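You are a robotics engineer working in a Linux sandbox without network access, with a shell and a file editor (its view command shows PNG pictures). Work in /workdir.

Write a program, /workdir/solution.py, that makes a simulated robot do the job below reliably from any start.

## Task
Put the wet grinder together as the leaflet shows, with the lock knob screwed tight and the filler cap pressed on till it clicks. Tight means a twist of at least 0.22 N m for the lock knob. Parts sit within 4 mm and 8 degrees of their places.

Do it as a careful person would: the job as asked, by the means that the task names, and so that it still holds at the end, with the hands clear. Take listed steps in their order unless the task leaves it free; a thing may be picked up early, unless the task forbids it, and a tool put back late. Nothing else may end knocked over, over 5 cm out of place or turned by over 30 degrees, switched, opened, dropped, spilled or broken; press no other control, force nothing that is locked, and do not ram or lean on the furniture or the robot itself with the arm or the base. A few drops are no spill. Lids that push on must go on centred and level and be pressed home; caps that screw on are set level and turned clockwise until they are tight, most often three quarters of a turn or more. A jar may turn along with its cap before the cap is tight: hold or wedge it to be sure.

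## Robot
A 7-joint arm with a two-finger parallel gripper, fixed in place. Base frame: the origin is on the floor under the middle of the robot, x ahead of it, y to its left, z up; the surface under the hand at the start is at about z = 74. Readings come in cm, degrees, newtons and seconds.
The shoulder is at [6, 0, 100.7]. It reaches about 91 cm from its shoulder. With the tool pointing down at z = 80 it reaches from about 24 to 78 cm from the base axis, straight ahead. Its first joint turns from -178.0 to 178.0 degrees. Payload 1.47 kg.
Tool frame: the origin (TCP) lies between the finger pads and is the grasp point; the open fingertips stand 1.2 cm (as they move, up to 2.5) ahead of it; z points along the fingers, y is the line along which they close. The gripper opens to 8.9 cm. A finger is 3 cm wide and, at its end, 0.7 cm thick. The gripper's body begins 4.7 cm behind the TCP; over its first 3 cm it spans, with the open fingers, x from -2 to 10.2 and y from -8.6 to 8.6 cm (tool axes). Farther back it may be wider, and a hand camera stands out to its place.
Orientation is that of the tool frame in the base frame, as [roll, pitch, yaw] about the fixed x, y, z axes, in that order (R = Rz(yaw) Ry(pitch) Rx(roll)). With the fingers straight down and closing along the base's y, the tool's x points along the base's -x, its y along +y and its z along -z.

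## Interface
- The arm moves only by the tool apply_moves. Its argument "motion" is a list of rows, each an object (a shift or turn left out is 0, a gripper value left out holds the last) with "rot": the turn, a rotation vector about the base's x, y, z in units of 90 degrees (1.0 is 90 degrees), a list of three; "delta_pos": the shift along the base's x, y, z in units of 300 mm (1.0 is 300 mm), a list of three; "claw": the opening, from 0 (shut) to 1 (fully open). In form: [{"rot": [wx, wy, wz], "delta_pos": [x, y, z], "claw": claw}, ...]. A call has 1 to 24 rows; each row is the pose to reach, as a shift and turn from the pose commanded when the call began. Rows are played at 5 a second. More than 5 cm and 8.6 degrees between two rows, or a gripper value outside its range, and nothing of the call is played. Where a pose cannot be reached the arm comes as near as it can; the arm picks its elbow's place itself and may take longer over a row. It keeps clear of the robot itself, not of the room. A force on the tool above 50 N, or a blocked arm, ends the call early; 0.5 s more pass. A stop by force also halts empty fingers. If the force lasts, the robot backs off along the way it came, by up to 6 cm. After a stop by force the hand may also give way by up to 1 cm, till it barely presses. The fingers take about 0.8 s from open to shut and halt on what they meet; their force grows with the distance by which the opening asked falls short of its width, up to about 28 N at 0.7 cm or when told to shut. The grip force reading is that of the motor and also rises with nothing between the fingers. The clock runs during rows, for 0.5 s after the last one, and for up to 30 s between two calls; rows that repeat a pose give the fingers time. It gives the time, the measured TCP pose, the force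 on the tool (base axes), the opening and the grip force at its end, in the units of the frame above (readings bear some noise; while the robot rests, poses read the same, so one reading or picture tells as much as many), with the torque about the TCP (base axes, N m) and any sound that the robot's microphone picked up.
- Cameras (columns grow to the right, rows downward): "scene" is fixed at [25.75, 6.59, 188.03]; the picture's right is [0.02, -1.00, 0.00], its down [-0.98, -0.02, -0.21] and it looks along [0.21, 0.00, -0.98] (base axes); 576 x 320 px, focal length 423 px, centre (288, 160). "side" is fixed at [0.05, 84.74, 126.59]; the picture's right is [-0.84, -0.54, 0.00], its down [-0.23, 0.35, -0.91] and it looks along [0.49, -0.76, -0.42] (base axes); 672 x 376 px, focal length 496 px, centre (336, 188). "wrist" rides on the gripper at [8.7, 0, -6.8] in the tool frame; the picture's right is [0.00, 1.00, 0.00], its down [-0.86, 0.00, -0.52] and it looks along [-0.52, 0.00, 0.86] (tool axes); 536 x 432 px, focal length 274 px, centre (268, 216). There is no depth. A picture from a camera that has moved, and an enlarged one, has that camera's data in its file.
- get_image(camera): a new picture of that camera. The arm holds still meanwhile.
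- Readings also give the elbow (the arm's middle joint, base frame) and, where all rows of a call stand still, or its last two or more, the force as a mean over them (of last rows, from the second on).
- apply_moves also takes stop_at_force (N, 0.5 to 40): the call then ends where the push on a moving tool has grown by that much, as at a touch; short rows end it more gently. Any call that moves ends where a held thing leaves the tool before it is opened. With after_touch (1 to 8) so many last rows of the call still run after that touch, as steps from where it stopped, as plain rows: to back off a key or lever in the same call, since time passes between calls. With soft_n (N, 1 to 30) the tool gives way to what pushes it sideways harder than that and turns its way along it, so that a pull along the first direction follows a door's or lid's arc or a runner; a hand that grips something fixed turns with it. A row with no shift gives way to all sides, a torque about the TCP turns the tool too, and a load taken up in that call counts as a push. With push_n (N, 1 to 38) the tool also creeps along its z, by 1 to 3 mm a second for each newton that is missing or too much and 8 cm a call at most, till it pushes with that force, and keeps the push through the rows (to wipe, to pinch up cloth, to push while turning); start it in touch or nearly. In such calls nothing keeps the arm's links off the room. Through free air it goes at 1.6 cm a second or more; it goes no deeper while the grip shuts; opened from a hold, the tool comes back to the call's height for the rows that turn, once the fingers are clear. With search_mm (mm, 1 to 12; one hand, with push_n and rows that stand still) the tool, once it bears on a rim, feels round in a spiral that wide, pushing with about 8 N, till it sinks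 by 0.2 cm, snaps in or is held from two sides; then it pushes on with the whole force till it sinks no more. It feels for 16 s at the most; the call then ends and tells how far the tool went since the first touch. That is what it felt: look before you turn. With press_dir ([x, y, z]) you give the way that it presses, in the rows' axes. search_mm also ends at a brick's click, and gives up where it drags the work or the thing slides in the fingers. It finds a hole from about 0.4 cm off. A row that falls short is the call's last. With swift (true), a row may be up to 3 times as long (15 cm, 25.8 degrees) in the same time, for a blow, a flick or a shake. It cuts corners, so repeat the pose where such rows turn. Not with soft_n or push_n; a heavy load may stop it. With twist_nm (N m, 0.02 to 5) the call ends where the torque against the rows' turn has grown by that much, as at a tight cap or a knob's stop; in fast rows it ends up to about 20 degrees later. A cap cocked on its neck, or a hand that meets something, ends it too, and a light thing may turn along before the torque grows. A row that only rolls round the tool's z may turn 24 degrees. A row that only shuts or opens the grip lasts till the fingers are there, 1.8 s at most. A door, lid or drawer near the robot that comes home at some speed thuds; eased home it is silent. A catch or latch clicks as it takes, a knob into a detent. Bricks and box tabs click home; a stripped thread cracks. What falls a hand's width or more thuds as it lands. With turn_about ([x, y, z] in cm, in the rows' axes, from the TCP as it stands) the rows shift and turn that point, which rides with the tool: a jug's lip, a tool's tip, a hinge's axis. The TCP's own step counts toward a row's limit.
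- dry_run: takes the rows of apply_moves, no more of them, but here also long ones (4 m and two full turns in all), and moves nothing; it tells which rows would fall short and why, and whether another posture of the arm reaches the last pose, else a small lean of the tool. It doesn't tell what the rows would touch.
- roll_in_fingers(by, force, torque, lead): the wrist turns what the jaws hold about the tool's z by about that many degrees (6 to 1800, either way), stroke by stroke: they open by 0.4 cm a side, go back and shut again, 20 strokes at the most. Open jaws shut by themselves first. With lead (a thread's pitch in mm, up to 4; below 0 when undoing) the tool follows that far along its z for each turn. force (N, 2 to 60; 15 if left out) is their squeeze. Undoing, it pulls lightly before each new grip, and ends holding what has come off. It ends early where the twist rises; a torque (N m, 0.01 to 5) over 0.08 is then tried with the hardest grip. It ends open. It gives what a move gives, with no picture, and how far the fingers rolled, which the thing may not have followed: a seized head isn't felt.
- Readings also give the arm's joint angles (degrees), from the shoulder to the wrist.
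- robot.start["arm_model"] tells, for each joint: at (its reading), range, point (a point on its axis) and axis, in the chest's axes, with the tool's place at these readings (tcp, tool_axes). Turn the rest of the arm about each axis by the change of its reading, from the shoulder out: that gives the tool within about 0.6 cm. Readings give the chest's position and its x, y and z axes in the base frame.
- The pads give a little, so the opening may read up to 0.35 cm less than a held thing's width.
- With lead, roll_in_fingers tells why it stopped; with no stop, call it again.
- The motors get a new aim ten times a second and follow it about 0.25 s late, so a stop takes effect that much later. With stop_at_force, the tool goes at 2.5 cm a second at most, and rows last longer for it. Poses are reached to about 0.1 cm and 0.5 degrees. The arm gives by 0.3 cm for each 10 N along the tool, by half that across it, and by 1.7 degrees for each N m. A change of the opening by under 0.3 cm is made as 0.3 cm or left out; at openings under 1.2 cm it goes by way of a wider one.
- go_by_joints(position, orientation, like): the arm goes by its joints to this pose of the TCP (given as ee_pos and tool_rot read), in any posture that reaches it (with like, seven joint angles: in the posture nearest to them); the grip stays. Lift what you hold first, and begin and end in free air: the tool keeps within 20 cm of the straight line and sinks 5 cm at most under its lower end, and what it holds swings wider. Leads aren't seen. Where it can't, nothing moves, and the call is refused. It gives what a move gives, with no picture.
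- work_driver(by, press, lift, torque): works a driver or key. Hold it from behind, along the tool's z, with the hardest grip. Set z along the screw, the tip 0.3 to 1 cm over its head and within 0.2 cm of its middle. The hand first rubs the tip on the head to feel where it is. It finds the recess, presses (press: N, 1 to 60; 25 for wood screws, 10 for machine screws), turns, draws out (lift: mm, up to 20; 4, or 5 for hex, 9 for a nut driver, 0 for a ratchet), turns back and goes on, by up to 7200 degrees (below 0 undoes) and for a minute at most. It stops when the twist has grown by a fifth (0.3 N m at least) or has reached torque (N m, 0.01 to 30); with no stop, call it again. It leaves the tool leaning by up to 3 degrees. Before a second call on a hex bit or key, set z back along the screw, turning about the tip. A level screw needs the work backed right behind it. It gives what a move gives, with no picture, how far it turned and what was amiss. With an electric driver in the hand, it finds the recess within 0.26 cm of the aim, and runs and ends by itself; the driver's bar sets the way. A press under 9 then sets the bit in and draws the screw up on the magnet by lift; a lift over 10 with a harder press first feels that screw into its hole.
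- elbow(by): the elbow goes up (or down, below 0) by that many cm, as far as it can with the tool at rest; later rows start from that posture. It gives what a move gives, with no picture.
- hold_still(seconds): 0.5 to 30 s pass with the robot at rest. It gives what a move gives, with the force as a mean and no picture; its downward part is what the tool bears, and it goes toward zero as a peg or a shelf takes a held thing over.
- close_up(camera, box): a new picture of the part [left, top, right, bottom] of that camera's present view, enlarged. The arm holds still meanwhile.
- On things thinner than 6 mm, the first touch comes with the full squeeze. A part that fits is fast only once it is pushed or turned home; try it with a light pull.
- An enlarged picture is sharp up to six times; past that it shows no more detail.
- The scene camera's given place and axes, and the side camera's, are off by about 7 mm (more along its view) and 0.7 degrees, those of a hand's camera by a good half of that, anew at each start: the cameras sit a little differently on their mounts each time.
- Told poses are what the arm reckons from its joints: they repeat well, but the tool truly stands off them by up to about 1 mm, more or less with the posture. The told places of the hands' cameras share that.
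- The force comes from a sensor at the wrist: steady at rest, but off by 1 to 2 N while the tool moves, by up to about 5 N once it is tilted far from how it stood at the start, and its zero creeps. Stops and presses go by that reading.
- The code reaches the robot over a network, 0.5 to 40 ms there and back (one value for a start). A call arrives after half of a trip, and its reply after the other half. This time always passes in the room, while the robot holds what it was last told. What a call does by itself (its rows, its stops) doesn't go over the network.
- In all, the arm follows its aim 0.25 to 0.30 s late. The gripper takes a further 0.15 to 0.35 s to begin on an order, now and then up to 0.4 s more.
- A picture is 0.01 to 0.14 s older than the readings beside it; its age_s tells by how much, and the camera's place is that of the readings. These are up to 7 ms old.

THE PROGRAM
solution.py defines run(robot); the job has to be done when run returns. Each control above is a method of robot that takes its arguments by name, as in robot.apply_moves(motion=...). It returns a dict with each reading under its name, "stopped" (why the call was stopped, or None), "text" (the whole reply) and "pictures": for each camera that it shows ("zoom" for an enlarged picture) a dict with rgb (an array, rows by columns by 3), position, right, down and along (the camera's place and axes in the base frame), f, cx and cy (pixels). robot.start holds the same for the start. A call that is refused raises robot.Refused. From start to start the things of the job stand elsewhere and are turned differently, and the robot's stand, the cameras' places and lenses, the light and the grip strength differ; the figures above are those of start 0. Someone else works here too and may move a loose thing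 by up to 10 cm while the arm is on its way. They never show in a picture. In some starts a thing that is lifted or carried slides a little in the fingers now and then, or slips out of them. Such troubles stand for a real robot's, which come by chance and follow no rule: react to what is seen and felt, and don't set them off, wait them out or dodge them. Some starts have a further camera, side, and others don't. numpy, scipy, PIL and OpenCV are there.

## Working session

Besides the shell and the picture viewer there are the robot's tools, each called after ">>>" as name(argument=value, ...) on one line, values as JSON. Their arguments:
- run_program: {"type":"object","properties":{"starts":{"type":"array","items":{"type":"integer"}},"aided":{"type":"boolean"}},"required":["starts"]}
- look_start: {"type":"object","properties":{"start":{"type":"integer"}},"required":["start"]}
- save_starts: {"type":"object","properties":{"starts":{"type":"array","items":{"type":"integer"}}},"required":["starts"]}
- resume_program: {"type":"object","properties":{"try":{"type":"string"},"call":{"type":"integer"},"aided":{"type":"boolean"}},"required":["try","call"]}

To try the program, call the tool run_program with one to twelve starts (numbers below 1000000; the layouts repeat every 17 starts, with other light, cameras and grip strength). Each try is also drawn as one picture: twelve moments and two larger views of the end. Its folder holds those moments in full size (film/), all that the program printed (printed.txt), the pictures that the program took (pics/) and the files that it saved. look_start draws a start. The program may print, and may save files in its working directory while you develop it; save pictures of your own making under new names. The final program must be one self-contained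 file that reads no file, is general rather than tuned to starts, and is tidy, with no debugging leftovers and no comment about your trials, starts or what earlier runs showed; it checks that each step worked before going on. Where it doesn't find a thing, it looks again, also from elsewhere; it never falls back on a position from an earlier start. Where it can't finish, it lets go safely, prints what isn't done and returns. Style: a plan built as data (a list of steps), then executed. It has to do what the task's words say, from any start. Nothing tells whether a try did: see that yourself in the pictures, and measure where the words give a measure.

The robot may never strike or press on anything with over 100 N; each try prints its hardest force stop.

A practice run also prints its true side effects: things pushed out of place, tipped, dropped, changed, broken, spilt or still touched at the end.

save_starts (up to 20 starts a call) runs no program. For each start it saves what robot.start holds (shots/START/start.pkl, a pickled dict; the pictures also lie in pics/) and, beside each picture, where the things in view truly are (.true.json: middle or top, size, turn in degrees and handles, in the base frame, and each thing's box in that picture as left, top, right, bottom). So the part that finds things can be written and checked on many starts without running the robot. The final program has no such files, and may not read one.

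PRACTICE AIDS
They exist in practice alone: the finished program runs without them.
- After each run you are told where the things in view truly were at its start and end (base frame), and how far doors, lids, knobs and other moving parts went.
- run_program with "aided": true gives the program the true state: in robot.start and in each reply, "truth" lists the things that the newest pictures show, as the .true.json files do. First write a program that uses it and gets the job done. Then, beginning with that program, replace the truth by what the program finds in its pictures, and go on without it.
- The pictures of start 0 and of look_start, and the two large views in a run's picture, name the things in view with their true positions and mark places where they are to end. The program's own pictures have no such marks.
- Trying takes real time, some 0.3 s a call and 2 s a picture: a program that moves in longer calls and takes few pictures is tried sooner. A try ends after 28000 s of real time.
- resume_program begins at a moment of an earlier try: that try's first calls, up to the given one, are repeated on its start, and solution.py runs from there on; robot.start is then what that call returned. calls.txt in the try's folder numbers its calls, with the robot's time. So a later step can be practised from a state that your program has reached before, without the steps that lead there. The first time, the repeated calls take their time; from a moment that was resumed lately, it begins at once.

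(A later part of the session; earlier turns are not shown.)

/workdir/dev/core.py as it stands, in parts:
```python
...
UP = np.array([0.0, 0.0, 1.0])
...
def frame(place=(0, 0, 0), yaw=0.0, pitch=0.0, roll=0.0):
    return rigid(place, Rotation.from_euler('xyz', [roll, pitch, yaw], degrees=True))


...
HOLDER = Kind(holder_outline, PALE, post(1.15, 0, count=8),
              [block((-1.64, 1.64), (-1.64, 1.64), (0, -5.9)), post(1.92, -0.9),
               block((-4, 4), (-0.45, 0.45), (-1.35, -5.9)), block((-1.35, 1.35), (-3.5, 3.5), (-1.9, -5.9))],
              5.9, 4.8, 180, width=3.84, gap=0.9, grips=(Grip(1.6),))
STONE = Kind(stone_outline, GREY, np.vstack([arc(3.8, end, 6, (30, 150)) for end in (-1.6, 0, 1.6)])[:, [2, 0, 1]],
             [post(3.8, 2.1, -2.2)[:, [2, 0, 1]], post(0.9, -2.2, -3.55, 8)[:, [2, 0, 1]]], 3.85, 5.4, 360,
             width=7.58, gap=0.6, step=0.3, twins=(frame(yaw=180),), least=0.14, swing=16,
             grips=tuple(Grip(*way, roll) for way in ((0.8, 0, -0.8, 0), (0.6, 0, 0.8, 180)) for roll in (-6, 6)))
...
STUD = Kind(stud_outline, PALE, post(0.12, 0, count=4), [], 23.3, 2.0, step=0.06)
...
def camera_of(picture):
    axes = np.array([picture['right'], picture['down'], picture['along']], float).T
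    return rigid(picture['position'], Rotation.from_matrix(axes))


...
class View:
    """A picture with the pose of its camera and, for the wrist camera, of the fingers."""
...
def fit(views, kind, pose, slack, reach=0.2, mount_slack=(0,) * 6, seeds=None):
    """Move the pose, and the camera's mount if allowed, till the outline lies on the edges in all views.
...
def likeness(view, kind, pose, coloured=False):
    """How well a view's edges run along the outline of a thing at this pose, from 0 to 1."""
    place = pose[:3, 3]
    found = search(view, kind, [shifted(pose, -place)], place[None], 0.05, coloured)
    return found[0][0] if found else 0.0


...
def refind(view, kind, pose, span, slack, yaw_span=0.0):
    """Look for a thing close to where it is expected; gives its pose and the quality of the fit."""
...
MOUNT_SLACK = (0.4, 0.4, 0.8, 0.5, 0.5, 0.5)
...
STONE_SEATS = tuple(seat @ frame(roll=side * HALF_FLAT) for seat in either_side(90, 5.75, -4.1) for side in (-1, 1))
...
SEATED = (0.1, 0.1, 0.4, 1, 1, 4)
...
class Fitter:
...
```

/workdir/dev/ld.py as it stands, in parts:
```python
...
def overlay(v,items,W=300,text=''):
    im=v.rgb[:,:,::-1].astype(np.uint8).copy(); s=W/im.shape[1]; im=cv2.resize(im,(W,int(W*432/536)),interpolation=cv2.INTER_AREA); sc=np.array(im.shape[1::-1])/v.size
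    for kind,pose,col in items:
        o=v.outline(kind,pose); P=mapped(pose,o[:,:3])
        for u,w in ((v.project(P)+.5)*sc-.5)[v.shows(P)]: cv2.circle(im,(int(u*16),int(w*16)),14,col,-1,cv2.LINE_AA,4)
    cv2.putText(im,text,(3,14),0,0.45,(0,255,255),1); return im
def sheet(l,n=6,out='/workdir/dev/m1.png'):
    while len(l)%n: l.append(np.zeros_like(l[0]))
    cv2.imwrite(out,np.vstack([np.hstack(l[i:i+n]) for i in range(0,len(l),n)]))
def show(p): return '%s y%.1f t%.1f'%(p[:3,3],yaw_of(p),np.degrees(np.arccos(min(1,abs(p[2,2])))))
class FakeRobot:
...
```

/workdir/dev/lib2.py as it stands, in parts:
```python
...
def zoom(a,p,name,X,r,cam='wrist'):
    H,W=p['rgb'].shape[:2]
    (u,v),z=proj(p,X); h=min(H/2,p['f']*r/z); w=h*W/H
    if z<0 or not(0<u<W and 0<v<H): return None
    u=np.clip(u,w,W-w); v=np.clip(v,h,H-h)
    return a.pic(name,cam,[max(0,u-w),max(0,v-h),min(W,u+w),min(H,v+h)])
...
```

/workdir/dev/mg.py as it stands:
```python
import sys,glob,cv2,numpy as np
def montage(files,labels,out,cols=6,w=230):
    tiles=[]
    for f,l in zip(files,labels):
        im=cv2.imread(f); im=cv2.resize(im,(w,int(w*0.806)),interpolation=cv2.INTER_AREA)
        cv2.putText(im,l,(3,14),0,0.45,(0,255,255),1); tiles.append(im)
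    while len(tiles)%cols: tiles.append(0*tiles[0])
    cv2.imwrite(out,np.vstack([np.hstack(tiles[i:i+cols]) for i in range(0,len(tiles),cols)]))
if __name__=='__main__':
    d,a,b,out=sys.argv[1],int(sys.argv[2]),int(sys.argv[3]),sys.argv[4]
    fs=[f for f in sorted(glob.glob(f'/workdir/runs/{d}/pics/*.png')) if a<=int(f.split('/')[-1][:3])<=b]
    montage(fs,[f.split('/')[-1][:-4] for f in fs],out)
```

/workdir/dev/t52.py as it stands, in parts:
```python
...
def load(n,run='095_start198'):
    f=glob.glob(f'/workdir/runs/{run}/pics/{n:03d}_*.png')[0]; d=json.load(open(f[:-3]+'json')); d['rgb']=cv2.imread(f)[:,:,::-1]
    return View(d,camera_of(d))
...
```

View /workdir/dev/m1.png

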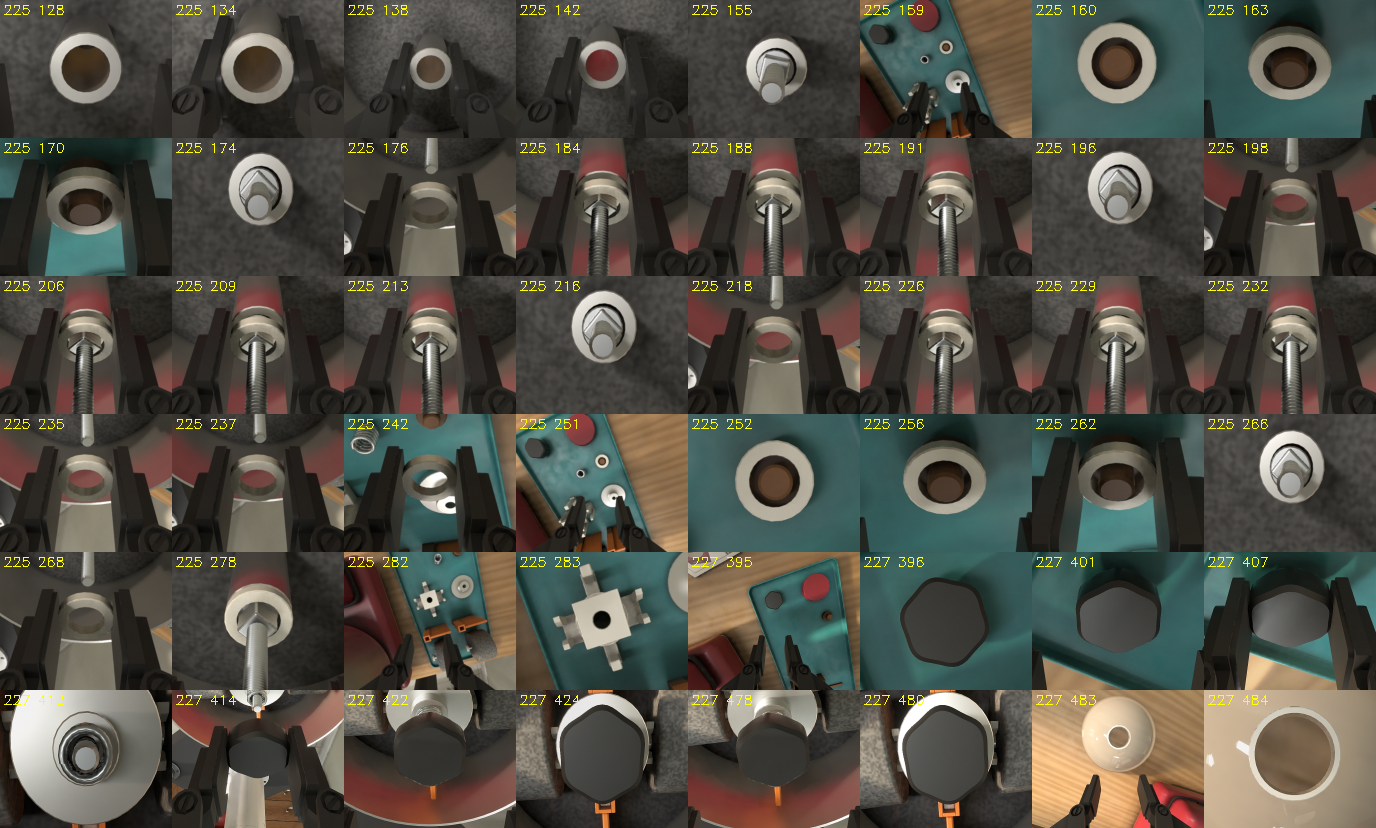

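>>> run_program(starts=[236,237,238,239,240,241,242,243,244,245,246,247])

```text
start 236: the program ran to its end; ended at 1098 s after 624 calls; force stops 0; side effects: none; picture: runs/109_start236/film.png
truly, at the start (base frame, cm): wet grinder middle [50.0, 8.4, 85.6], turned -92.0 degrees; drive ring middle [59.5, -13.8, 75.0], turned -89.0 degrees; grinder drum middle [39.5, 33.7, 79.4], turned -92.0 degrees; nylon washer middle [59.7, -25.3, 75.4], turned -89.0 degrees; roller holder middle [50.5, -15.4, 77.3], turned -89.0 degrees; roller stone middle [35.5, -14.5, 78.2], turned -89.0 degrees; batter wiper middle [42.5, -14.8, 77.7], turned -179.0 degrees; roller stone middle [35.7, -23.8, 78.2], turned -89.0 degrees; batter wiper middle [42.6, -22.8, 77.7], turned -179.0 degrees; pressure plate middle [51.2, -24.6, 75.2], turned -89.0 degrees; steel spring middle [59.1, -20.1, 75.3], turned -89.0 degrees; drum lid middle [65.9, 35.1, 77.9], turned -76.0 degrees; lock knob middle [67.0, -14.2, 75.5], turned -89.0 degrees; filler cap middle [66.9, -23.7, 75.1], turned -89.0 degrees; teal tray middle [50.6, -19.4, 76.7], turned -89.0 degrees
truly, at the end (base frame, cm): wet grinder middle [50.0, 8.4, 85.6], turned -92.0 degrees; drive ring middle [45.2, 8.5, 82.1], turned 5.0 degrees; grinder drum middle [45.2, 8.5, 88.1], turned -134.0 degrees; nylon washer middle [45.1, 8.5, 91.3], turned -76.0 degrees; roller holder middle [45.1, 8.5, 89.4], turned -94.0 degrees; roller stone middle [44.9, 3.4, 88.3], turned -90.0 degrees; batter wiper middle [51.1, 8.1, 88.1], turned -94.0 degrees; roller stone middle [45.3, 13.6, 88.3], turned 90.0 degrees; batter wiper middle [39.1, 9.0, 88.1], turned 86.0 degrees; pressure plate middle [45.2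, 8.5, 93.2], turned -55.0 degrees; steel spring middle [45.1, 8.5, 94.9], turned -63.0 degrees; drum lid middle [45.2, 8.6, 96.6], turned -95.0 degrees; lock knob middle [45.1, 8.5, 97.0], turned -157.0 degrees; filler cap middle [45.2, 8.6, 100.1], turned 76.0 degrees
place second stone: it does not go on

start 237: the program ran to its end; ended at 912 s after 532 calls; force stops 0; side effects: none; picture: runs/109_start237/film.png
truly, at the start (base frame, cm): wet grinder middle [42.3, 36.4, 85.6], turned -48.0 degrees; drive ring middle [61.5, 28.3, 75.0], turned -45.0 degrees; grinder drum middle [17.4, 45.6, 79.4], turned -44.0 degrees; nylon washer middle [69.7, 20.2, 75.4], turned -45.0 degrees; roller holder middle [56.2, 20.9, 77.3], turned -45.0 degrees; roller stone middle [44.8, 11.0, 78.2], turned -45.0 degrees; batter wiper middle [50.0, 15.8, 77.7], turned -135.0 degrees; roller stone middle [51.4, 4.5, 78.2], turned -45.0 degrees; batter wiper middle [55.7, 10.1, 77.7], turned -135.0 degrees; pressure plate middle [63.1, 14.7, 75.2], turned -45.0 degrees; steel spring middle [65.6, 23.5, 75.3], turned -45.0 degrees; drum lid middle [33.1, 69.0, 77.9], turned -23.0 degrees; lock knob middle [67.2, 33.2, 75.5], turned -45.0 degrees; filler cap middle [73.7, 26.3, 75.1], turned -45.0 degrees
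truly, at the end (base frame, cm): wet grinder middle [42.3, 36.4, 85.6], turned -48.0 degrees; grinder drum middle [38.7, 33.1, 88.1], turned -74.0 degrees; roller holder middle [38.6, 33.1, 89.4], turned -48.0 degrees; roller stone middle [35.1, 36.8, 88.3], turned 135.0 degrees; batter wiper middle [43.1, 37.1, 88.1], turned -48.0 degrees; roller stone middle [42.1, 29.5, 88.3], turned -45.0 degrees; batter wiper middle [34.2, 29.1, 88.1], turned 132.0 degrees; pressure plate middle [38.6, 33.1, 93.2], turned -13.0 degrees; drum lid middle [38.7, 33.2, 96.6], turned -41.0 degrees; filler cap middle [38.7, 33.2, 100.1], turned -15.0 degrees

start 238: the program ran to its end; ended at 858 s after 499 calls; force stops 0; side effects: none; picture: runs/109_start238/film.png
truly, at the start (base frame, cm): wet grinder middle [49.3, 10.5, 85.6], turned -87.0 degrees; drive ring middle [60.3, -9.6, 75.0], turned -91.0 degrees; grinder drum middle [39.8, 37.6, 79.4], turned -88.0 degrees; nylon washer middle [60.2, -21.1, 75.4], turned -91.0 degrees; roller holder middle [51.3, -10.9, 77.3], turned -91.0 degrees; roller stone middle [36.3, -9.6, 78.2], turned -91.0 degrees; batter wiper middle [43.3, -10.1, 77.7], turned 179.0 degrees; roller stone middle [36.2, -18.9, 78.2], turned -91.0 degrees; batter wiper middle [43.2, -18.1, 77.7], turned 179.0 degrees; pressure plate middle [51.7, -20.1, 75.2], turned -91.0 degrees; steel spring middle [59.7, -15.9, 75.3], turned -91.0 degrees; drum lid middle [63.5, 37.2, 77.9], turned -94.0 degrees; lock knob middle [67.8, -10.2, 75.5], turned -91.0 degrees; filler cap middle [67.4, -19.7, 75.1], turned -91.0 degrees; teal tray middle [51.3, -14.9, 76.7], turned -91.0 degrees
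truly, at the end (base frame, cm): wet grinder middle [49.3, 10.5, 85.6], turned -87.0 degrees; grinder drum middle [44.4, 10.2, 88.1], turned -130.0 degrees; roller holder middle [44.3, 10.2, 89.4], turned -88.0 degrees; roller stone middle [44.7, 5.2, 88.3], turned -84.0 degrees; batter wiper middle [50.3, 10.5, 88.1], turned -88.0 degrees; roller stone middle [44.0, 15.3, 88.3], turned 96.0 degrees; batter wiper middle [38.3, 10.0, 88.1], turned 92.0 degrees; pressure plate middle [44.4, 10.3, 93.2], turned -56.0 degrees; steel spring middle [44.3, 10.3, 94.9], turned -59.0 degrees; drum lid middle [44.5, 10.3, 96.6], turned -108.0 degrees; lock knob middle [44.3, 10.2, 97.0], turned -156.0 degrees; filler cap middle [44.5, 10.3, 100.1], turned 74.0 degrees

start 239: the program ran to its end; ended at 887 s after 497 calls; force stops 0; side effects: none; picture: runs/109_start239/film.png
truly, at the start (base frame, cm): wet grinder middle [45.0, 17.9, 85.6], turned -85.0 degrees; drive ring middle [55.1, -4.4, 75.0], turned -88.0 degrees; grinder drum middle [34.5, 42.5, 79.4], turned -90.0 degrees; nylon washer middle [55.5, -15.9, 75.4], turned -88.0 degrees; roller holder middle [46.2, -6.2, 77.3], turned -88.0 degrees; roller stone middle [31.1, -5.5, 78.2], turned -88.0 degrees; batter wiper middle [38.1, -5.7, 77.7], turned -178.0 degrees; roller stone middle [31.4, -14.8, 78.2], turned -88.0 degrees; batter wiper middle [38.4, -13.7, 77.7], turned -178.0 degrees; pressure plate middle [47.0, -15.4, 75.2], turned -88.0 degrees; steel spring middle [54.8, -10.7, 75.3], turned -88.0 degrees; drum lid middle [59.9, 45.4, 77.9], turned -85.0 degrees; lock knob middle [62.6, -4.6, 75.5], turned -88.0 degrees; filler cap middle [62.6, -14.1, 75.1], turned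 -88.0 degrees; teal tray middle [46.3, -10.2, 76.7], turned -88.0 degrees; leaflet middle [79.9, -12.5, 87.3], turned -92.0 degrees
truly, at the end (base frame, cm): wet grinder middle [45.0, 17.9, 85.6], turned -85.0 degrees; drive ring middle [40.1, 17.6, 82.1], turned 5.0 degrees; grinder drum middle [40.1, 17.5, 88.1], turned -117.0 degrees; nylon washer middle [40.1, 17.5, 91.3], turned -50.0 degrees; roller holder middle [40.1, 17.5, 89.4], turned -88.0 degrees; roller stone middle [40.5, 12.4, 88.3], turned -84.0 degrees; batter wiper middle [46.1, 17.8, 88.1], turned -88.0 degrees; roller stone middle [39.7, 22.6, 88.3], turned 96.0 degrees; batter wiper middle [34.1, 17.3, 88.1], turned 92.0 degrees; pressure plate middle [40.1, 17.5, 93.2], turned -45.0 degrees; steel spring middle [40.1, 17.5, 94.9], turned -42.0 degrees; drum lid middle [40.1, 17.6, 96.6], turned -99.0 degrees; lock knob middle [40.1, 17.5, 97.0], turned -145.0 degrees; filler cap middle [40.1, 17.6, 100.1], turned 84.0 degrees

start 240: the program ran to its end; ended at 1045 s after 610 calls; force stops 0; side effects: none; picture: runs/109_start240/film.png
truly, at the start (base frame, cm): wet grinder middle [36.6, -33.9, 85.6], turned -137.0 degrees; drive ring middle [31.8, -58.0, 75.0], turned -135.0 degrees; grinder drum middle [50.9, -12.0, 79.4], turned -135.0 degrees; nylon washer middle [23.7, -66.1, 75.4], turned -135.0 degrees; roller holder middle [24.4, -52.7, 77.3], turned -135.0 degrees; roller stone middle [14.6, -41.3, 78.2], turned -135.0 degrees; batter wiper middle [19.3, -46.5, 77.7], turned 135.0 degrees; roller stone middle [8.0, -47.9, 78.2], turned -135.0 degrees; batter wiper middle [13.6, -52.1, 77.7], turned 135.0 degrees; pressure plate middle [18.2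, -59.5, 75.2], turned -135.0 degrees; steel spring middle [27.0, -62.1, 75.3], turned -135.0 degrees; drum lid middle [71.0, -28.5, 77.9], turned -138.0 degrees; lock knob middle [36.8, -63.6, 75.5], turned -135.0 degrees; filler cap middle [29.8, -70.1, 75.1], turned -135.0 degrees
truly, at the end (base frame, cm): wet grinder middle [36.6, -33.9, 85.6], turned -137.0 degrees; drive ring middle [33.2, -30.3, 82.1], turned -100.0 degrees; grinder drum middle [33.3, -30.2, 88.1], turned -155.0 degrees; roller holder middle [33.3, -30.3, 89.4], turned -140.0 degrees; roller stone middle [37.0, -26.9, 88.3], turned 45.0 degrees; batter wiper middle [37.2, -34.8, 88.1], turned -140.0 degrees; roller stone middle [29.4, -33.7, 88.3], turned -135.0 degrees; batter wiper middle [29.4, -25.7, 88.1], turned 40.0 degrees; pressure plate middle [33.2, -30.3, 93.2], turned -112.0 degrees; steel spring middle [33.2, -30.3, 94.9], turned -120.0 degrees; drum lid middle [33.2, -30.3, 96.6], turned -160.0 degrees; lock knob middle [33.2, -30.3, 97.0], turned 122.0 degrees; filler cap middle [33.2, -30.3, 100.1], turned -128.0 degrees
place drum: it slipped out of the fingers
place second stone: it slipped out of the fingers
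place lock knob: it is not where it was
place lid: it slipped out of the fingers

start 241: the program ran to its end; ended at 1039 s after 604 calls; force stops 0; side effects: none; picture: runs/109_start241/film.png
truly, at the start (base frame, cm): wet grinder middle [25.7, 48.7, 85.6], turned -46.0 degrees; drive ring middle [47.4, 42.4, 75.0], turned -45.0 degrees; grinder drum middle [2.5, 61.4, 79.4], turned -41.0 degrees; nylon washer middle [55.5, 34.3, 75.4], turned -45.0 degrees; roller holder middle [42.1, 35.0, 77.3], turned -45.0 degrees; roller stone middle [30.7, 25.2, 78.2], turned -45.0 degrees; batter wiper middle [35.9, 29.9, 77.7], turned -135.0 degrees; roller stone middle [37.2, 18.6, 78.2], turned -45.0 degrees; batter wiper middle [41.5, 24.2, 77.7], turned -135.0 degrees; pressure plate middle [48.9, 28.8, 75.2], turned -45.0 degrees; steel spring middle [51.5, 37.6, 75.3], turned -45.0 degrees; drum lid middle [18.7, 80.3, 77.9], turned -42.0 degrees; lock knob middle [53.0, 47.4, 75.5], turned -45.0 degrees; filler cap middle [59.5, 40.4, 75.1], turned -45.0 degrees; teal tray middle [44.9, 32.2, 76.7], turned -45.0 degrees
truly, at the end (base frame, cm): wet grinder middle [25.7, 48.7, 85.6], turned -46.0 degrees; drive ring middle [22.2, 45.4, 82.1], turned 70.0 degrees; grinder drum middle [22.2, 45.3, 88.1], turned -77.0 degrees; nylon washer middle [22.2, 45.3, 91.3], turned 6.0 degrees; roller holder middle [22.1, 45.3, 89.4], turned -47.0 degrees; roller stone middle [25.7, 41.7, 88.3], turned -44.0 degrees; batter wiper middle [26.6, 49.4, 88.1], turned -47.0 degrees; roller stone middle [18.6, 48.9, 88.3], turned 136.0 degrees; batter wiper middle [17.7, 41.3, 88.1], turned 133.0 degrees; pressure plate middle [22.2, 45.3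, 93.2], turned -18.0 degrees; steel spring middle [22.2, 45.3, 94.9], turned 13.0 degrees; drum lid middle [22.2, 45.3, 96.6], turned -57.0 degrees; lock knob middle [22.1, 45.3, 97.0], turned 135.0 degrees; filler cap middle [22.2, 45.3, 100.1], turned 131.0 degrees
place drum: it slipped out of the fingers
place drum: it slipped out of the fingers
place second stone: it slipped out of the fingers
place lid: it slipped out of the fingers

start 242: the program ran to its end; ended at 955 s after 573 calls; force stops 0; side effects: none; picture: runs/109_start242/film.png
truly, at the start (base frame, cm): wet grinder middle [39.0, 39.6, 85.6], turned -48.0 degrees; drive ring middle [62.1, 34.4, 75.0], turned -44.0 degrees; grinder drum middle [16.6, 53.5, 79.4], turned -46.0 degrees; nylon washer middle [70.4, 26.4, 75.4], turned -44.0 degrees; roller holder middle [56.9, 26.9, 77.3], turned -44.0 degrees; roller stone middle [45.7, 16.9, 78.2], turned -44.0 degrees; batter wiper middle [50.8, 21.6, 77.7], turned -134.0 degrees; roller stone middle [52.4, 10.4, 78.2], turned -44.0 degrees; batter wiper middle [56.6, 16.1, 77.7], turned -134.0 degrees; pressure plate middle [63.9, 20.8, 75.2], turned -44.0 degrees; steel spring middle [66.3, 29.6, 75.3], turned -44.0 degrees; drum lid middle [35.9, 72.4, 77.9], turned -49.0 degrees; lock knob middle [67.7, 39.4, 75.5], turned -44.0 degrees; filler cap middle [74.3, 32.6, 75.1], turned -44.0 degrees
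truly, at the end (base frame, cm): wet grinder middle [39.0, 39.6, 85.6], turned -48.0 degrees; grinder drum middle [35.3, 36.4, 88.1], turned -71.0 degrees; nylon washer middle [35.2, 36.4, 91.3], turned -29.0 degrees; roller holder middle [35.3, 36.3, 89.4], turned -50.0 degrees; roller stone middle [31.9, 40.2, 88.3], turned 135.0 degrees; batter wiper middle [40.0, 40.1, 88.1], turned -50.0 degrees; roller stone middle [38.7, 32.6, 88.3], turned -46.0 degrees; batter wiper middle [30.7, 32.5, 88.1], turned 130.0 degrees; pressure plate middle [35.3, 36.3, 93.2], turned -19.0 degrees; drum lid middle [35.2, 36.4, 96.6], turned -61.0 degrees; filler cap middle [35.2, 36.4, 100.2], turned -14.0 degrees
place first stone: it slipped out of the fingers

start 243: the program ran to its end; ended at 930 s after 527 calls; force stops 0; side effects: none; picture: runs/109_start243/film.png
truly, at the start (base frame, cm): wet grinder middle [36.3, 34.4, 85.6], turned -45.0 degrees; drive ring middle [62.5, 28.1, 75.0], turned -45.0 degrees; grinder drum middle [15.6, 47.4, 79.4], turned -45.0 degrees; nylon washer middle [70.6, 20.0, 75.4], turned -45.0 degrees; roller holder middle [57.1, 20.7, 77.3], turned -45.0 degrees; roller stone middle [45.7, 11.0, 78.2], turned -45.0 degrees; batter wiper middle [50.9, 15.7, 77.7], turned -135.0 degrees; roller stone middle [52.2, 4.4, 78.2], turned -45.0 degrees; batter wiper middle [56.5, 10.0, 77.7], turned -135.0 degrees; pressure plate middle [64.0, 14.6, 75.2], turned -45.0 degrees; steel spring middle [66.5, 23.3, 75.3], turned -45.0 degrees; drum lid middle [31.1, 67.8, 77.9], turned -56.0 degrees; lock knob middle [68.2, 33.1, 75.5], turned -45.0 degrees; filler cap middle [74.6, 26.1, 75.1], turned -45.0 degrees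; teal tray middle [59.9, 17.9, 76.7], turned -45.0 degrees
truly, at the end (base frame, cm): wet grinder middle [36.3, 34.4, 85.6], turned -45.0 degrees; drive ring middle [32.8, 31.0, 82.1], turned 11.0 degrees; grinder drum middle [32.9, 30.9, 88.1], turned -58.0 degrees; roller holder middle [32.8, 31.0, 89.4], turned -46.0 degrees; roller stone middle [36.5, 27.4, 88.3], turned -42.0 degrees; batter wiper middle [37.1, 35.2, 88.1], turned -46.0 degrees; roller stone middle [29.2, 34.5, 88.3], turned 138.0 degrees; batter wiper middle [28.6, 26.8, 88.1], turned 134.0 degrees; pressure plate middle [32.8, 30.9, 93.2], turned -22.0 degrees; drum lid middle [32.8, 31.0, 96.6], turned -76.0 degrees; filler cap middle [32.8, 31.0, 100.1], turned -30.0 degrees
place drive ring: it slipped out of the fingers

start 244: the program ran to its end; ended at 1006 s after 582 calls; force stops 0; side effects: none; picture: runs/109_start244/film.png
truly, at the start (base frame, cm): wet grinder middle [37.0, 33.5, 85.6], turned -40.0 degrees; drive ring middle [62.4, 27.0, 75.0], turned -45.0 degrees; grinder drum middle [13.5, 49.5, 79.4], turned -49.0 degrees; nylon washer middle [70.6, 19.0, 75.4], turned -45.0 degrees; roller holder middle [57.2, 19.6, 77.3], turned -45.0 degrees; roller stone middle [45.9, 9.7, 78.2], turned -45.0 degrees; batter wiper middle [51.0, 14.4, 77.7], turned -135.0 degrees; roller stone middle [52.5, 3.1, 78.2], turned -45.0 degrees; batter wiper middle [56.7, 8.8, 77.7], turned -135.0 degrees; pressure plate middle [64.1, 13.5, 75.2], turned -45.0 degrees; steel spring middle [66.6, 22.3, 75.3], turned -45.0 degrees; drum lid middle [32.6, 69.3, 77.9], turned -43.0 degrees; lock knob middle [68.0, 32.0, 75.5], turned -45.0 degrees; filler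 cap middle [74.6, 25.1, 75.1], turned -45.0 degrees; teal tray middle [60.0, 16.8, 76.7], turned -45.0 degrees
truly, at the end (base frame, cm): wet grinder middle [37.0, 33.5, 85.6], turned -40.0 degrees; drive ring middle [33.8, 29.8, 82.1], turned -141.0 degrees; grinder drum middle [33.9, 29.7, 88.1], turned -100.0 degrees; roller holder middle [33.8, 29.7, 89.4], turned -41.0 degrees; roller stone middle [29.8, 32.9, 88.3], turned 144.0 degrees; batter wiper middle [37.7, 34.2, 88.1], turned -41.0 degrees; roller stone middle [37.9, 26.5, 88.3], turned -37.0 degrees; batter wiper middle [29.9, 25.2, 88.1], turned 139.0 degrees; pressure plate middle [33.9, 29.7, 93.2], turned -29.0 degrees; drum lid middle [33.9, 29.8, 96.6], turned -65.0 degrees; lock knob middle [33.8, 29.7, 97.0], turned -101.0 degrees; filler cap middle [33.9, 29.8, 100.1], turned -48.0 degrees
place first stone: it slipped out of the fingers

start 245: the program ran to its end; ended at 905 s after 522 calls; force stops 0; side effects: none; picture: runs/109_start245/film.png
truly, at the start (base frame, cm): wet grinder middle [52.1, 11.5, 85.6], turned -87.0 degrees; drive ring middle [64.0, -9.8, 75.0], turned -91.0 degrees; grinder drum middle [45.3, 40.8, 79.4], turned -89.0 degrees; nylon washer middle [63.8, -21.3, 75.4], turned -91.0 degrees; roller holder middle [54.9, -11.1, 77.3], turned -91.0 degrees; roller stone middle [40.0, -9.7, 78.2], turned -91.0 degrees; batter wiper middle [47.0, -10.2, 77.7], turned 179.0 degrees; roller stone middle [39.8, -19.0, 78.2], turned -91.0 degrees; batter wiper middle [46.8, -18.2, 77.7], turned 179.0 degrees; pressure plate middle [55.3, -20.3, 75.2], turned -91.0 degrees; steel spring middle [63.4, -16.1, 75.3], turned -91.0 degrees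; drum lid middle [70.3, 41.2, 77.9], turned -76.0 degrees; lock knob middle [71.5, -10.4, 75.5], turned -91.0 degrees; filler cap middle [71.0, -19.9, 75.1], turned -91.0 degrees; teal tray middle [54.9, -15.1, 76.7], turned -91.0 degrees
truly, at the end (base frame, cm): wet grinder middle [52.1, 11.5, 85.6], turned -87.0 degrees; grinder drum middle [47.2, 11.2, 88.1], turned -130.0 degrees; roller holder middle [47.1, 11.2, 89.4], turned -87.0 degrees; roller stone middle [47.5, 6.1, 88.3], turned -84.0 degrees; batter wiper middle [53.1, 11.6, 88.1], turned -87.0 degrees; roller stone middle [46.7, 16.3, 88.3], turned 95.0 degrees; batter wiper middle [41.1, 11.0, 88.1], turned 93.0 degrees; pressure plate middle [47.1, 11.2, 93.2], turned -56.0 degrees; drum lid middle [47.3, 11.2, 96.6], turned -91.0 degrees; lock knob middle [47.1, 11.2, 97.0], turned -148.0 degrees; filler cap middle [47.3, 11.2, 100.1], turned 74.0 degrees

start 246: the program ran to its end; ended at 892 s after 504 calls; force stops 0; side effects: none; picture: runs/109_start246/film.png
truly, at the start (base frame, cm): wet grinder middle [32.6, 41.1, 85.6], turned -41.0 degrees; drive ring middle [56.0, 35.6, 75.0], turned -48.0 degrees; grinder drum middle [9.0, 54.2, 79.4], turned -38.0 degrees; nylon washer middle [63.6, 27.0, 75.4], turned -48.0 degrees; roller holder middle [50.3, 28.5, 77.3], turned -48.0 degrees; roller stone middle [38.3, 19.3, 78.2], turned -48.0 degrees; batter wiper middle [43.8, 23.7, 77.7], turned -138.0 degrees; roller stone middle [44.5, 12.4, 78.2], turned -48.0 degrees; batter wiper middle [49.1, 17.7, 77.7], turned -138.0 degrees; pressure plate middle [56.8, 21.9, 75.2], turned -48.0 degrees; steel spring middle [59.8, 30.5, 75.3], turned -48.0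 degrees; drum lid middle [25.0, 75.0, 77.9], turned -51.0 degrees; lock knob middle [61.9, 40.2, 75.5], turned -48.0 degrees; filler cap middle [68.0, 32.9, 75.1], turned -48.0 degrees
truly, at the end (base frame, cm): wet grinder middle [32.6, 41.1, 85.6], turned -41.0 degrees; grinder drum middle [29.4, 37.4, 88.1], turned -62.0 degrees; roller holder middle [29.4, 37.4, 89.4], turned -44.0 degrees; roller stone middle [25.5, 40.8, 88.3], turned 141.0 degrees; batter wiper middle [33.5, 41.8, 88.1], turned -44.0 degrees; roller stone middle [33.2, 34.0, 88.3], turned -39.0 degrees; batter wiper middle [25.2, 33.1, 88.1], turned 136.0 degrees; pressure plate middle [29.4, 37.4, 93.2], turned -12.0 degrees; steel spring middle [29.4, 37.5, 94.9], turned -22.0 degrees; drum lid middle [29.4, 37.5, 96.6], turned -69.0 degrees; filler cap middle [29.4, 37.5, 100.1], turned 138.0 degrees

start 247: the program ran to its end; ended at 898 s after 520 calls; force stops 0; side effects: none; picture: runs/109_start247/film.png
truly, at the start (base frame, cm): wet grinder middle [53.2, 6.3, 85.6], turned -89.0 degrees; drive ring middle [63.5, -13.9, 75.0], turned -91.0 degrees; grinder drum middle [44.5, 32.0, 79.4], turned -91.0 degrees; nylon washer middle [63.4, -25.4, 75.4], turned -91.0 degrees; roller holder middle [54.5, -15.3, 77.3], turned -91.0 degrees; roller stone middle [39.5, -14.0, 78.2], turned -91.0 degrees; batter wiper middle [46.5, -14.4, 77.7], turned 179.0 degrees; roller stone middle [39.4, -23.3, 78.2], turned -91.0 degrees; batter wiper middle [46.4, -22.4, 77.7], turned 179.0 degrees; pressure plate middle [54.9, -24.5, 75.2], turned -91.0 degrees; steel spring middle [62.9, -20.2, 75.3], turned -91.0 degrees; drum lid middle [69.0, 31.7, 77.9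], turned -82.0 degrees; lock knob middle [71.0, -14.5, 75.5], turned -91.0 degrees; filler cap middle [70.6, -24.0, 75.1], turned -91.0 degrees; teal tray middle [54.4, -19.3, 76.7], turned -91.0 degrees
truly, at the end (base frame, cm): wet grinder middle [53.2, 6.3, 85.6], turned -89.0 degrees; drive ring middle [48.4, 6.2, 82.1], turned 30.0 degrees; grinder drum middle [48.3, 6.1, 88.1], turned -138.0 degrees; nylon washer middle [48.3, 6.2, 91.3], turned -8.0 degrees; roller holder middle [48.3, 6.2, 89.4], turned -90.0 degrees; roller stone middle [48.5, 1.1, 88.3], turned -86.0 degrees; batter wiper middle [54.3, 6.2, 88.1], turned -90.0 degrees; roller stone middle [48.1, 11.2, 88.3], turned 93.0 degrees; batter wiper middle [42.3, 6.1, 88.1], turned 90.0 degrees; pressure plate middle [48.3, 6.2, 93.2], turned -65.0 degrees; steel spring middle [48.3, 6.2, 94.9], turned -66.0 degrees; drum lid middle [48.3, 6.2, 96.6], turned -98.0 degrees; lock knob middle [48.3, 6.2, 97.0], turned -134.0 degrees; filler cap middle [48.3, 6.2, 100.1], turned 43.0 degrees
place drum: it is not where it was
place first stone: it does not sit in its place
```

```bash
cd /workdir/dev; python - <<'E'
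import glob
from mg import montage
a=sorted(glob.glob('/workdir/runs/109_start236/pics/*.png')); a=[f for f in a if 232<=int(f.split('/')[-1][:3])<=420][:40]
b=sorted(glob.glob('/workdir/runs/109_start247/pics/*.png')); b=[f for f in b if 215<=int(f.split('/')[-1][:3])<=275][:16]
montage(a+b,[f.split('/')[-3][-3:]+' '+f.split('/')[-1][:3] for f in a+b],'m1.png',8,172)
E
```

```text
(no output)
```

View /workdir/dev/m1.png

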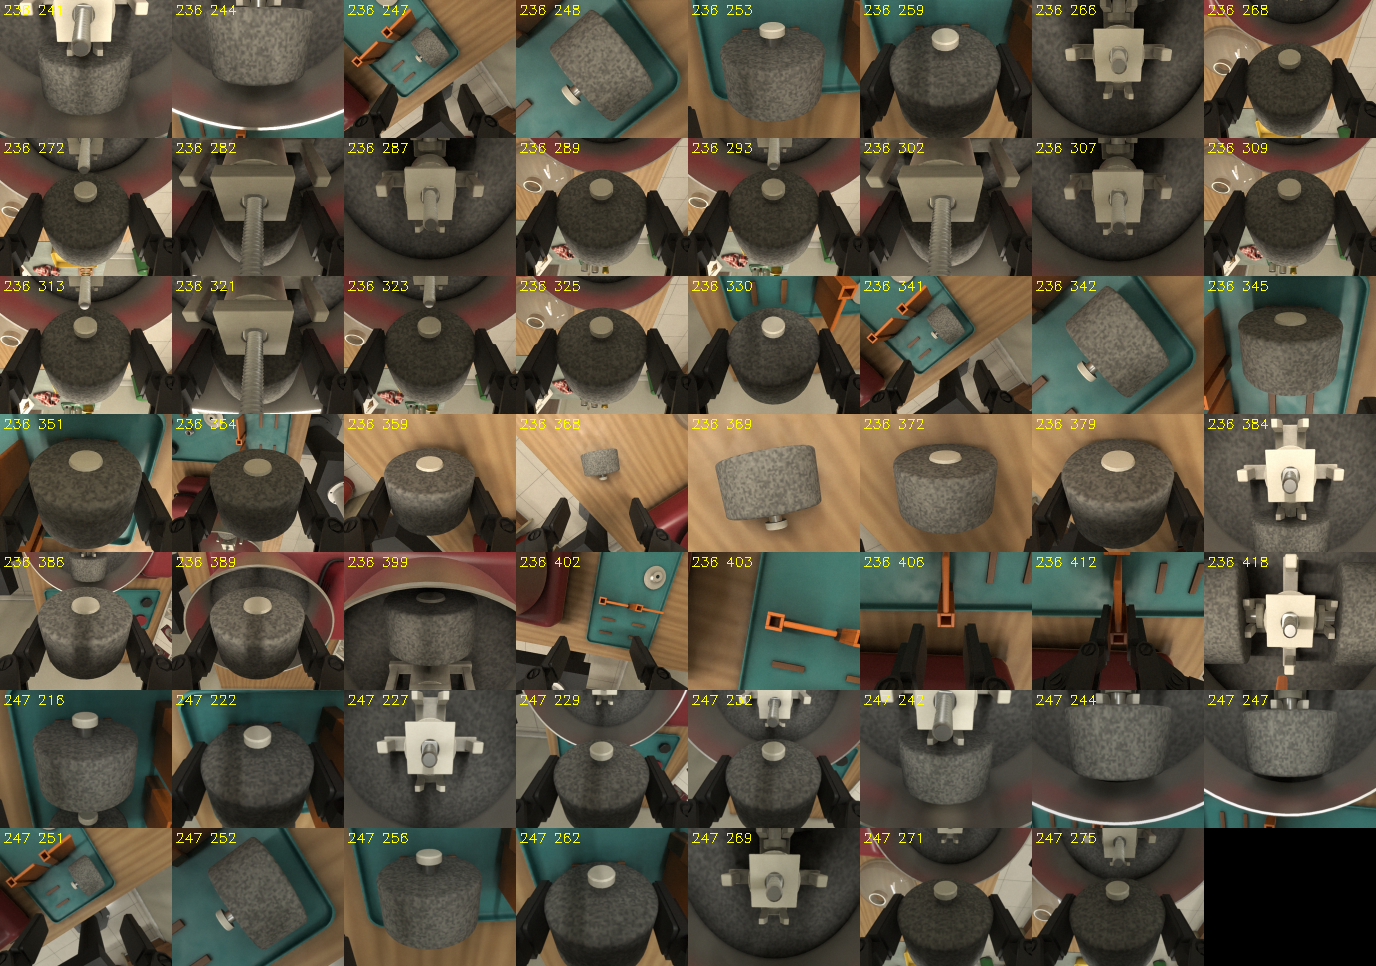

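```bash
cd /workdir/dev; cat > t71.py <<'E'
from t61 import *
import t61
def PV2(d,n,s=0):
    f=glob.glob('/workdir/runs/%s/pics/%03d_*.json'%(d,n))[0]; p=json.load(open(f)); p['rgb']=cv2.imread(f[:-4]+'png')[:,:,::-1]
    cam=camera_of(p); return View(p,cam,cam@inv(LENS),8.2)
LENS=Fitter(FakeRobot(0)).arm.lens
def calib(d,tip):
    ids=sorted(int(f.split('/')[-1][:3]) for f in glob.glob('/workdir/runs/%s/pics/*zoom.json'%d))[3:14]; seeds=[];vs=[]
    for n in ids:
        v=PV2(d,n); v.opening=8.89
        if norm(v.camera[:3,3]-tip[:3,3])>26: continue
        s,q=refind(v,STUD,tip,1.5,(.8,.8,.8,0,0,0))
        if q>0.6: seeds.append(s); vs.append(v)
    tip,q,mount=fit(vs,STUD,np.mean(seeds,0),(1,1,1,0,0,0),0.15,MOUNT_SLACK,seeds); return tip,mount
if __name__=='__main__':
  tiles=[]
  for d,tip,yaw,h,ids in (('109_start247',(48.3,6.2,97.3),3,227,(242,244,247)),):
    tip,mount=calib(d,frame(tip)); print(tip[:3,3],mount[:3,3])
    def G(n): v=PV2(d,n); v.camera=v.camera@mount; return v
    H,q=refind(G(h),HOLDER,frame(tip[:3,3]-4.9*UP,yaw),0.6,(0.3,0.3,0.01,0,0,4),9); print(show(H),q)
    for n in ids:
        v=G(n); best=None
        for seat in STONE_SEATS[::2]:
            p=H@seat; pose,q=refind(v,STONE,p,0.5,SEATED,6); lk=likeness(v,STONE,pose)
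            print(n,'q %.2f lk %.2f m %.3f'%(q,lk,q*lk),(inv(p)@pose)[:3,3])
            if best is None or q*lk>best[0]: best=(q*lk,p,pose)
        tiles.append(overlay(v,[(STONE,best[1],(0,0,255)),(STONE,best[2],(0,255,0))],440,str(n)))
  sheet(tiles,3,'m2.png')
E
python t71.py; cat > t72.py <<'E'
from ld import *
import re
rows=[]
for d in sorted(glob.glob('/workdir/runs/*/log.txt')):
    if int(d.split('/')[3][:3])<57: continue
    L=open(d).read().split('\n')
    for i,l in enumerate(L):
        if l.startswith('> sits') and 'stone' in l:
            j=i+1; f=[]
            while j<len(L) and not L[j].startswith('  SEEN'):
                if L[j].startswith('   fit STONE'): f.append(L[j])
                j+=1
            if j<len(L) and f: rows.append((len(f),L[j].split()[1],float(f[-1].split('q')[-1])*float(L[j].split()[-1])))
A=np.array([(r[0],r[1]=='True',r[2]) for r in rows]); print(len(A),'second look',(A[:,0]>1).sum(),'false',(A[:,1]==0).sum())
for k in (1,2): print(k,np.percentile(A[(A[:,0]==k)&(A[:,1]==1),2],[0,5,25,50,75,100]))
print(A[A[:,1]==0])
E
python t72.py
```

```text
[48.31  6.12 97.31] [0.24 0.25 0.82]
[48.31  6.15 92.41] y4.5 t0.0 0.9558823529411765
242 q 0.00 lk 0.00 m 0.000 [-0.  0.  0.]
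242 q 0.53 lk 0.15 m 0.077 [-0.06  0.01 -0.  ]
244 q 0.00 lk 0.00 m 0.000 [-0.  0.  0.]
244 q 0.45 lk 0.26 m 0.116 [-0.13  0.05  0.08]
247 q 0.00 lk 0.00 m 0.000 [-0.  0.  0.]
247 q 0.62 lk 0.27 m 0.171 [-0.13  0.04 -0.08]
110 second look 42 false 0
1 [0.1  0.11 0.16 0.19 0.2  0.39]
2 [0.11 0.12 0.16 0.19 0.23 0.43]
[]
```

View /workdir/dev/m2.png

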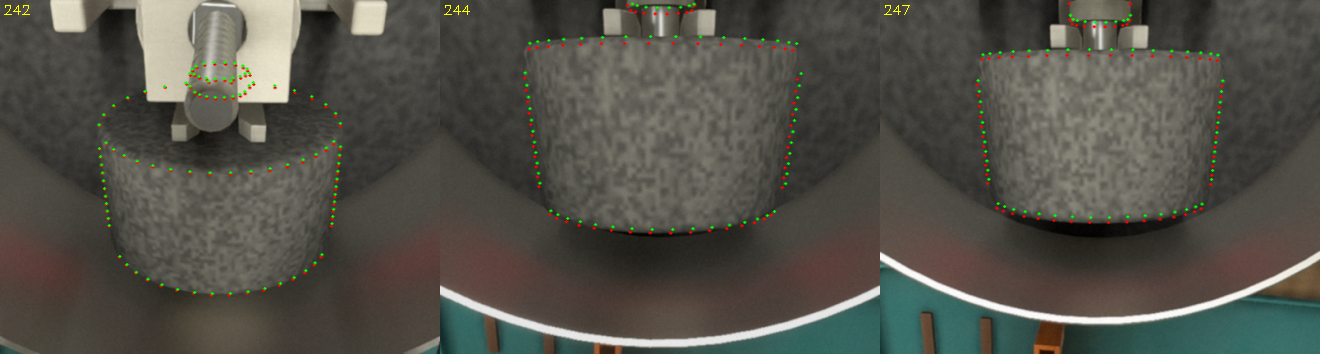

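```bash
cd /workdir && md5sum solution.py dev/clean_108.py && wc -l solution.py && python -m py_compile solution.py && echo compiled && grep -nE "open\(|pickle|imwrite|\.save\(|truth|np\.load|imread|start ?[0-9]{2,}|debug|dbg|TODO" solution.py | head -20; grep -nE "^(import|from) " solution.py; python -m pyflakes solution.py 2>&1 | head
```

```text
b134d48a467a267543948f08bd278e26  solution.py
b134d48a467a267543948f08bd278e26  dev/clean_108.py
1602 solution.py
compiled
7:from contextlib import suppress
8:from copy import copy
9:from dataclasses import dataclass
10:from itertools import product
11:from typing import Callable, Optional
13:import cv2
14:import numpy as np
15:from numpy.linalg import inv, norm
16:from scipy.spatial.transform import Rotation
python3.13: No module named pyflakes
```

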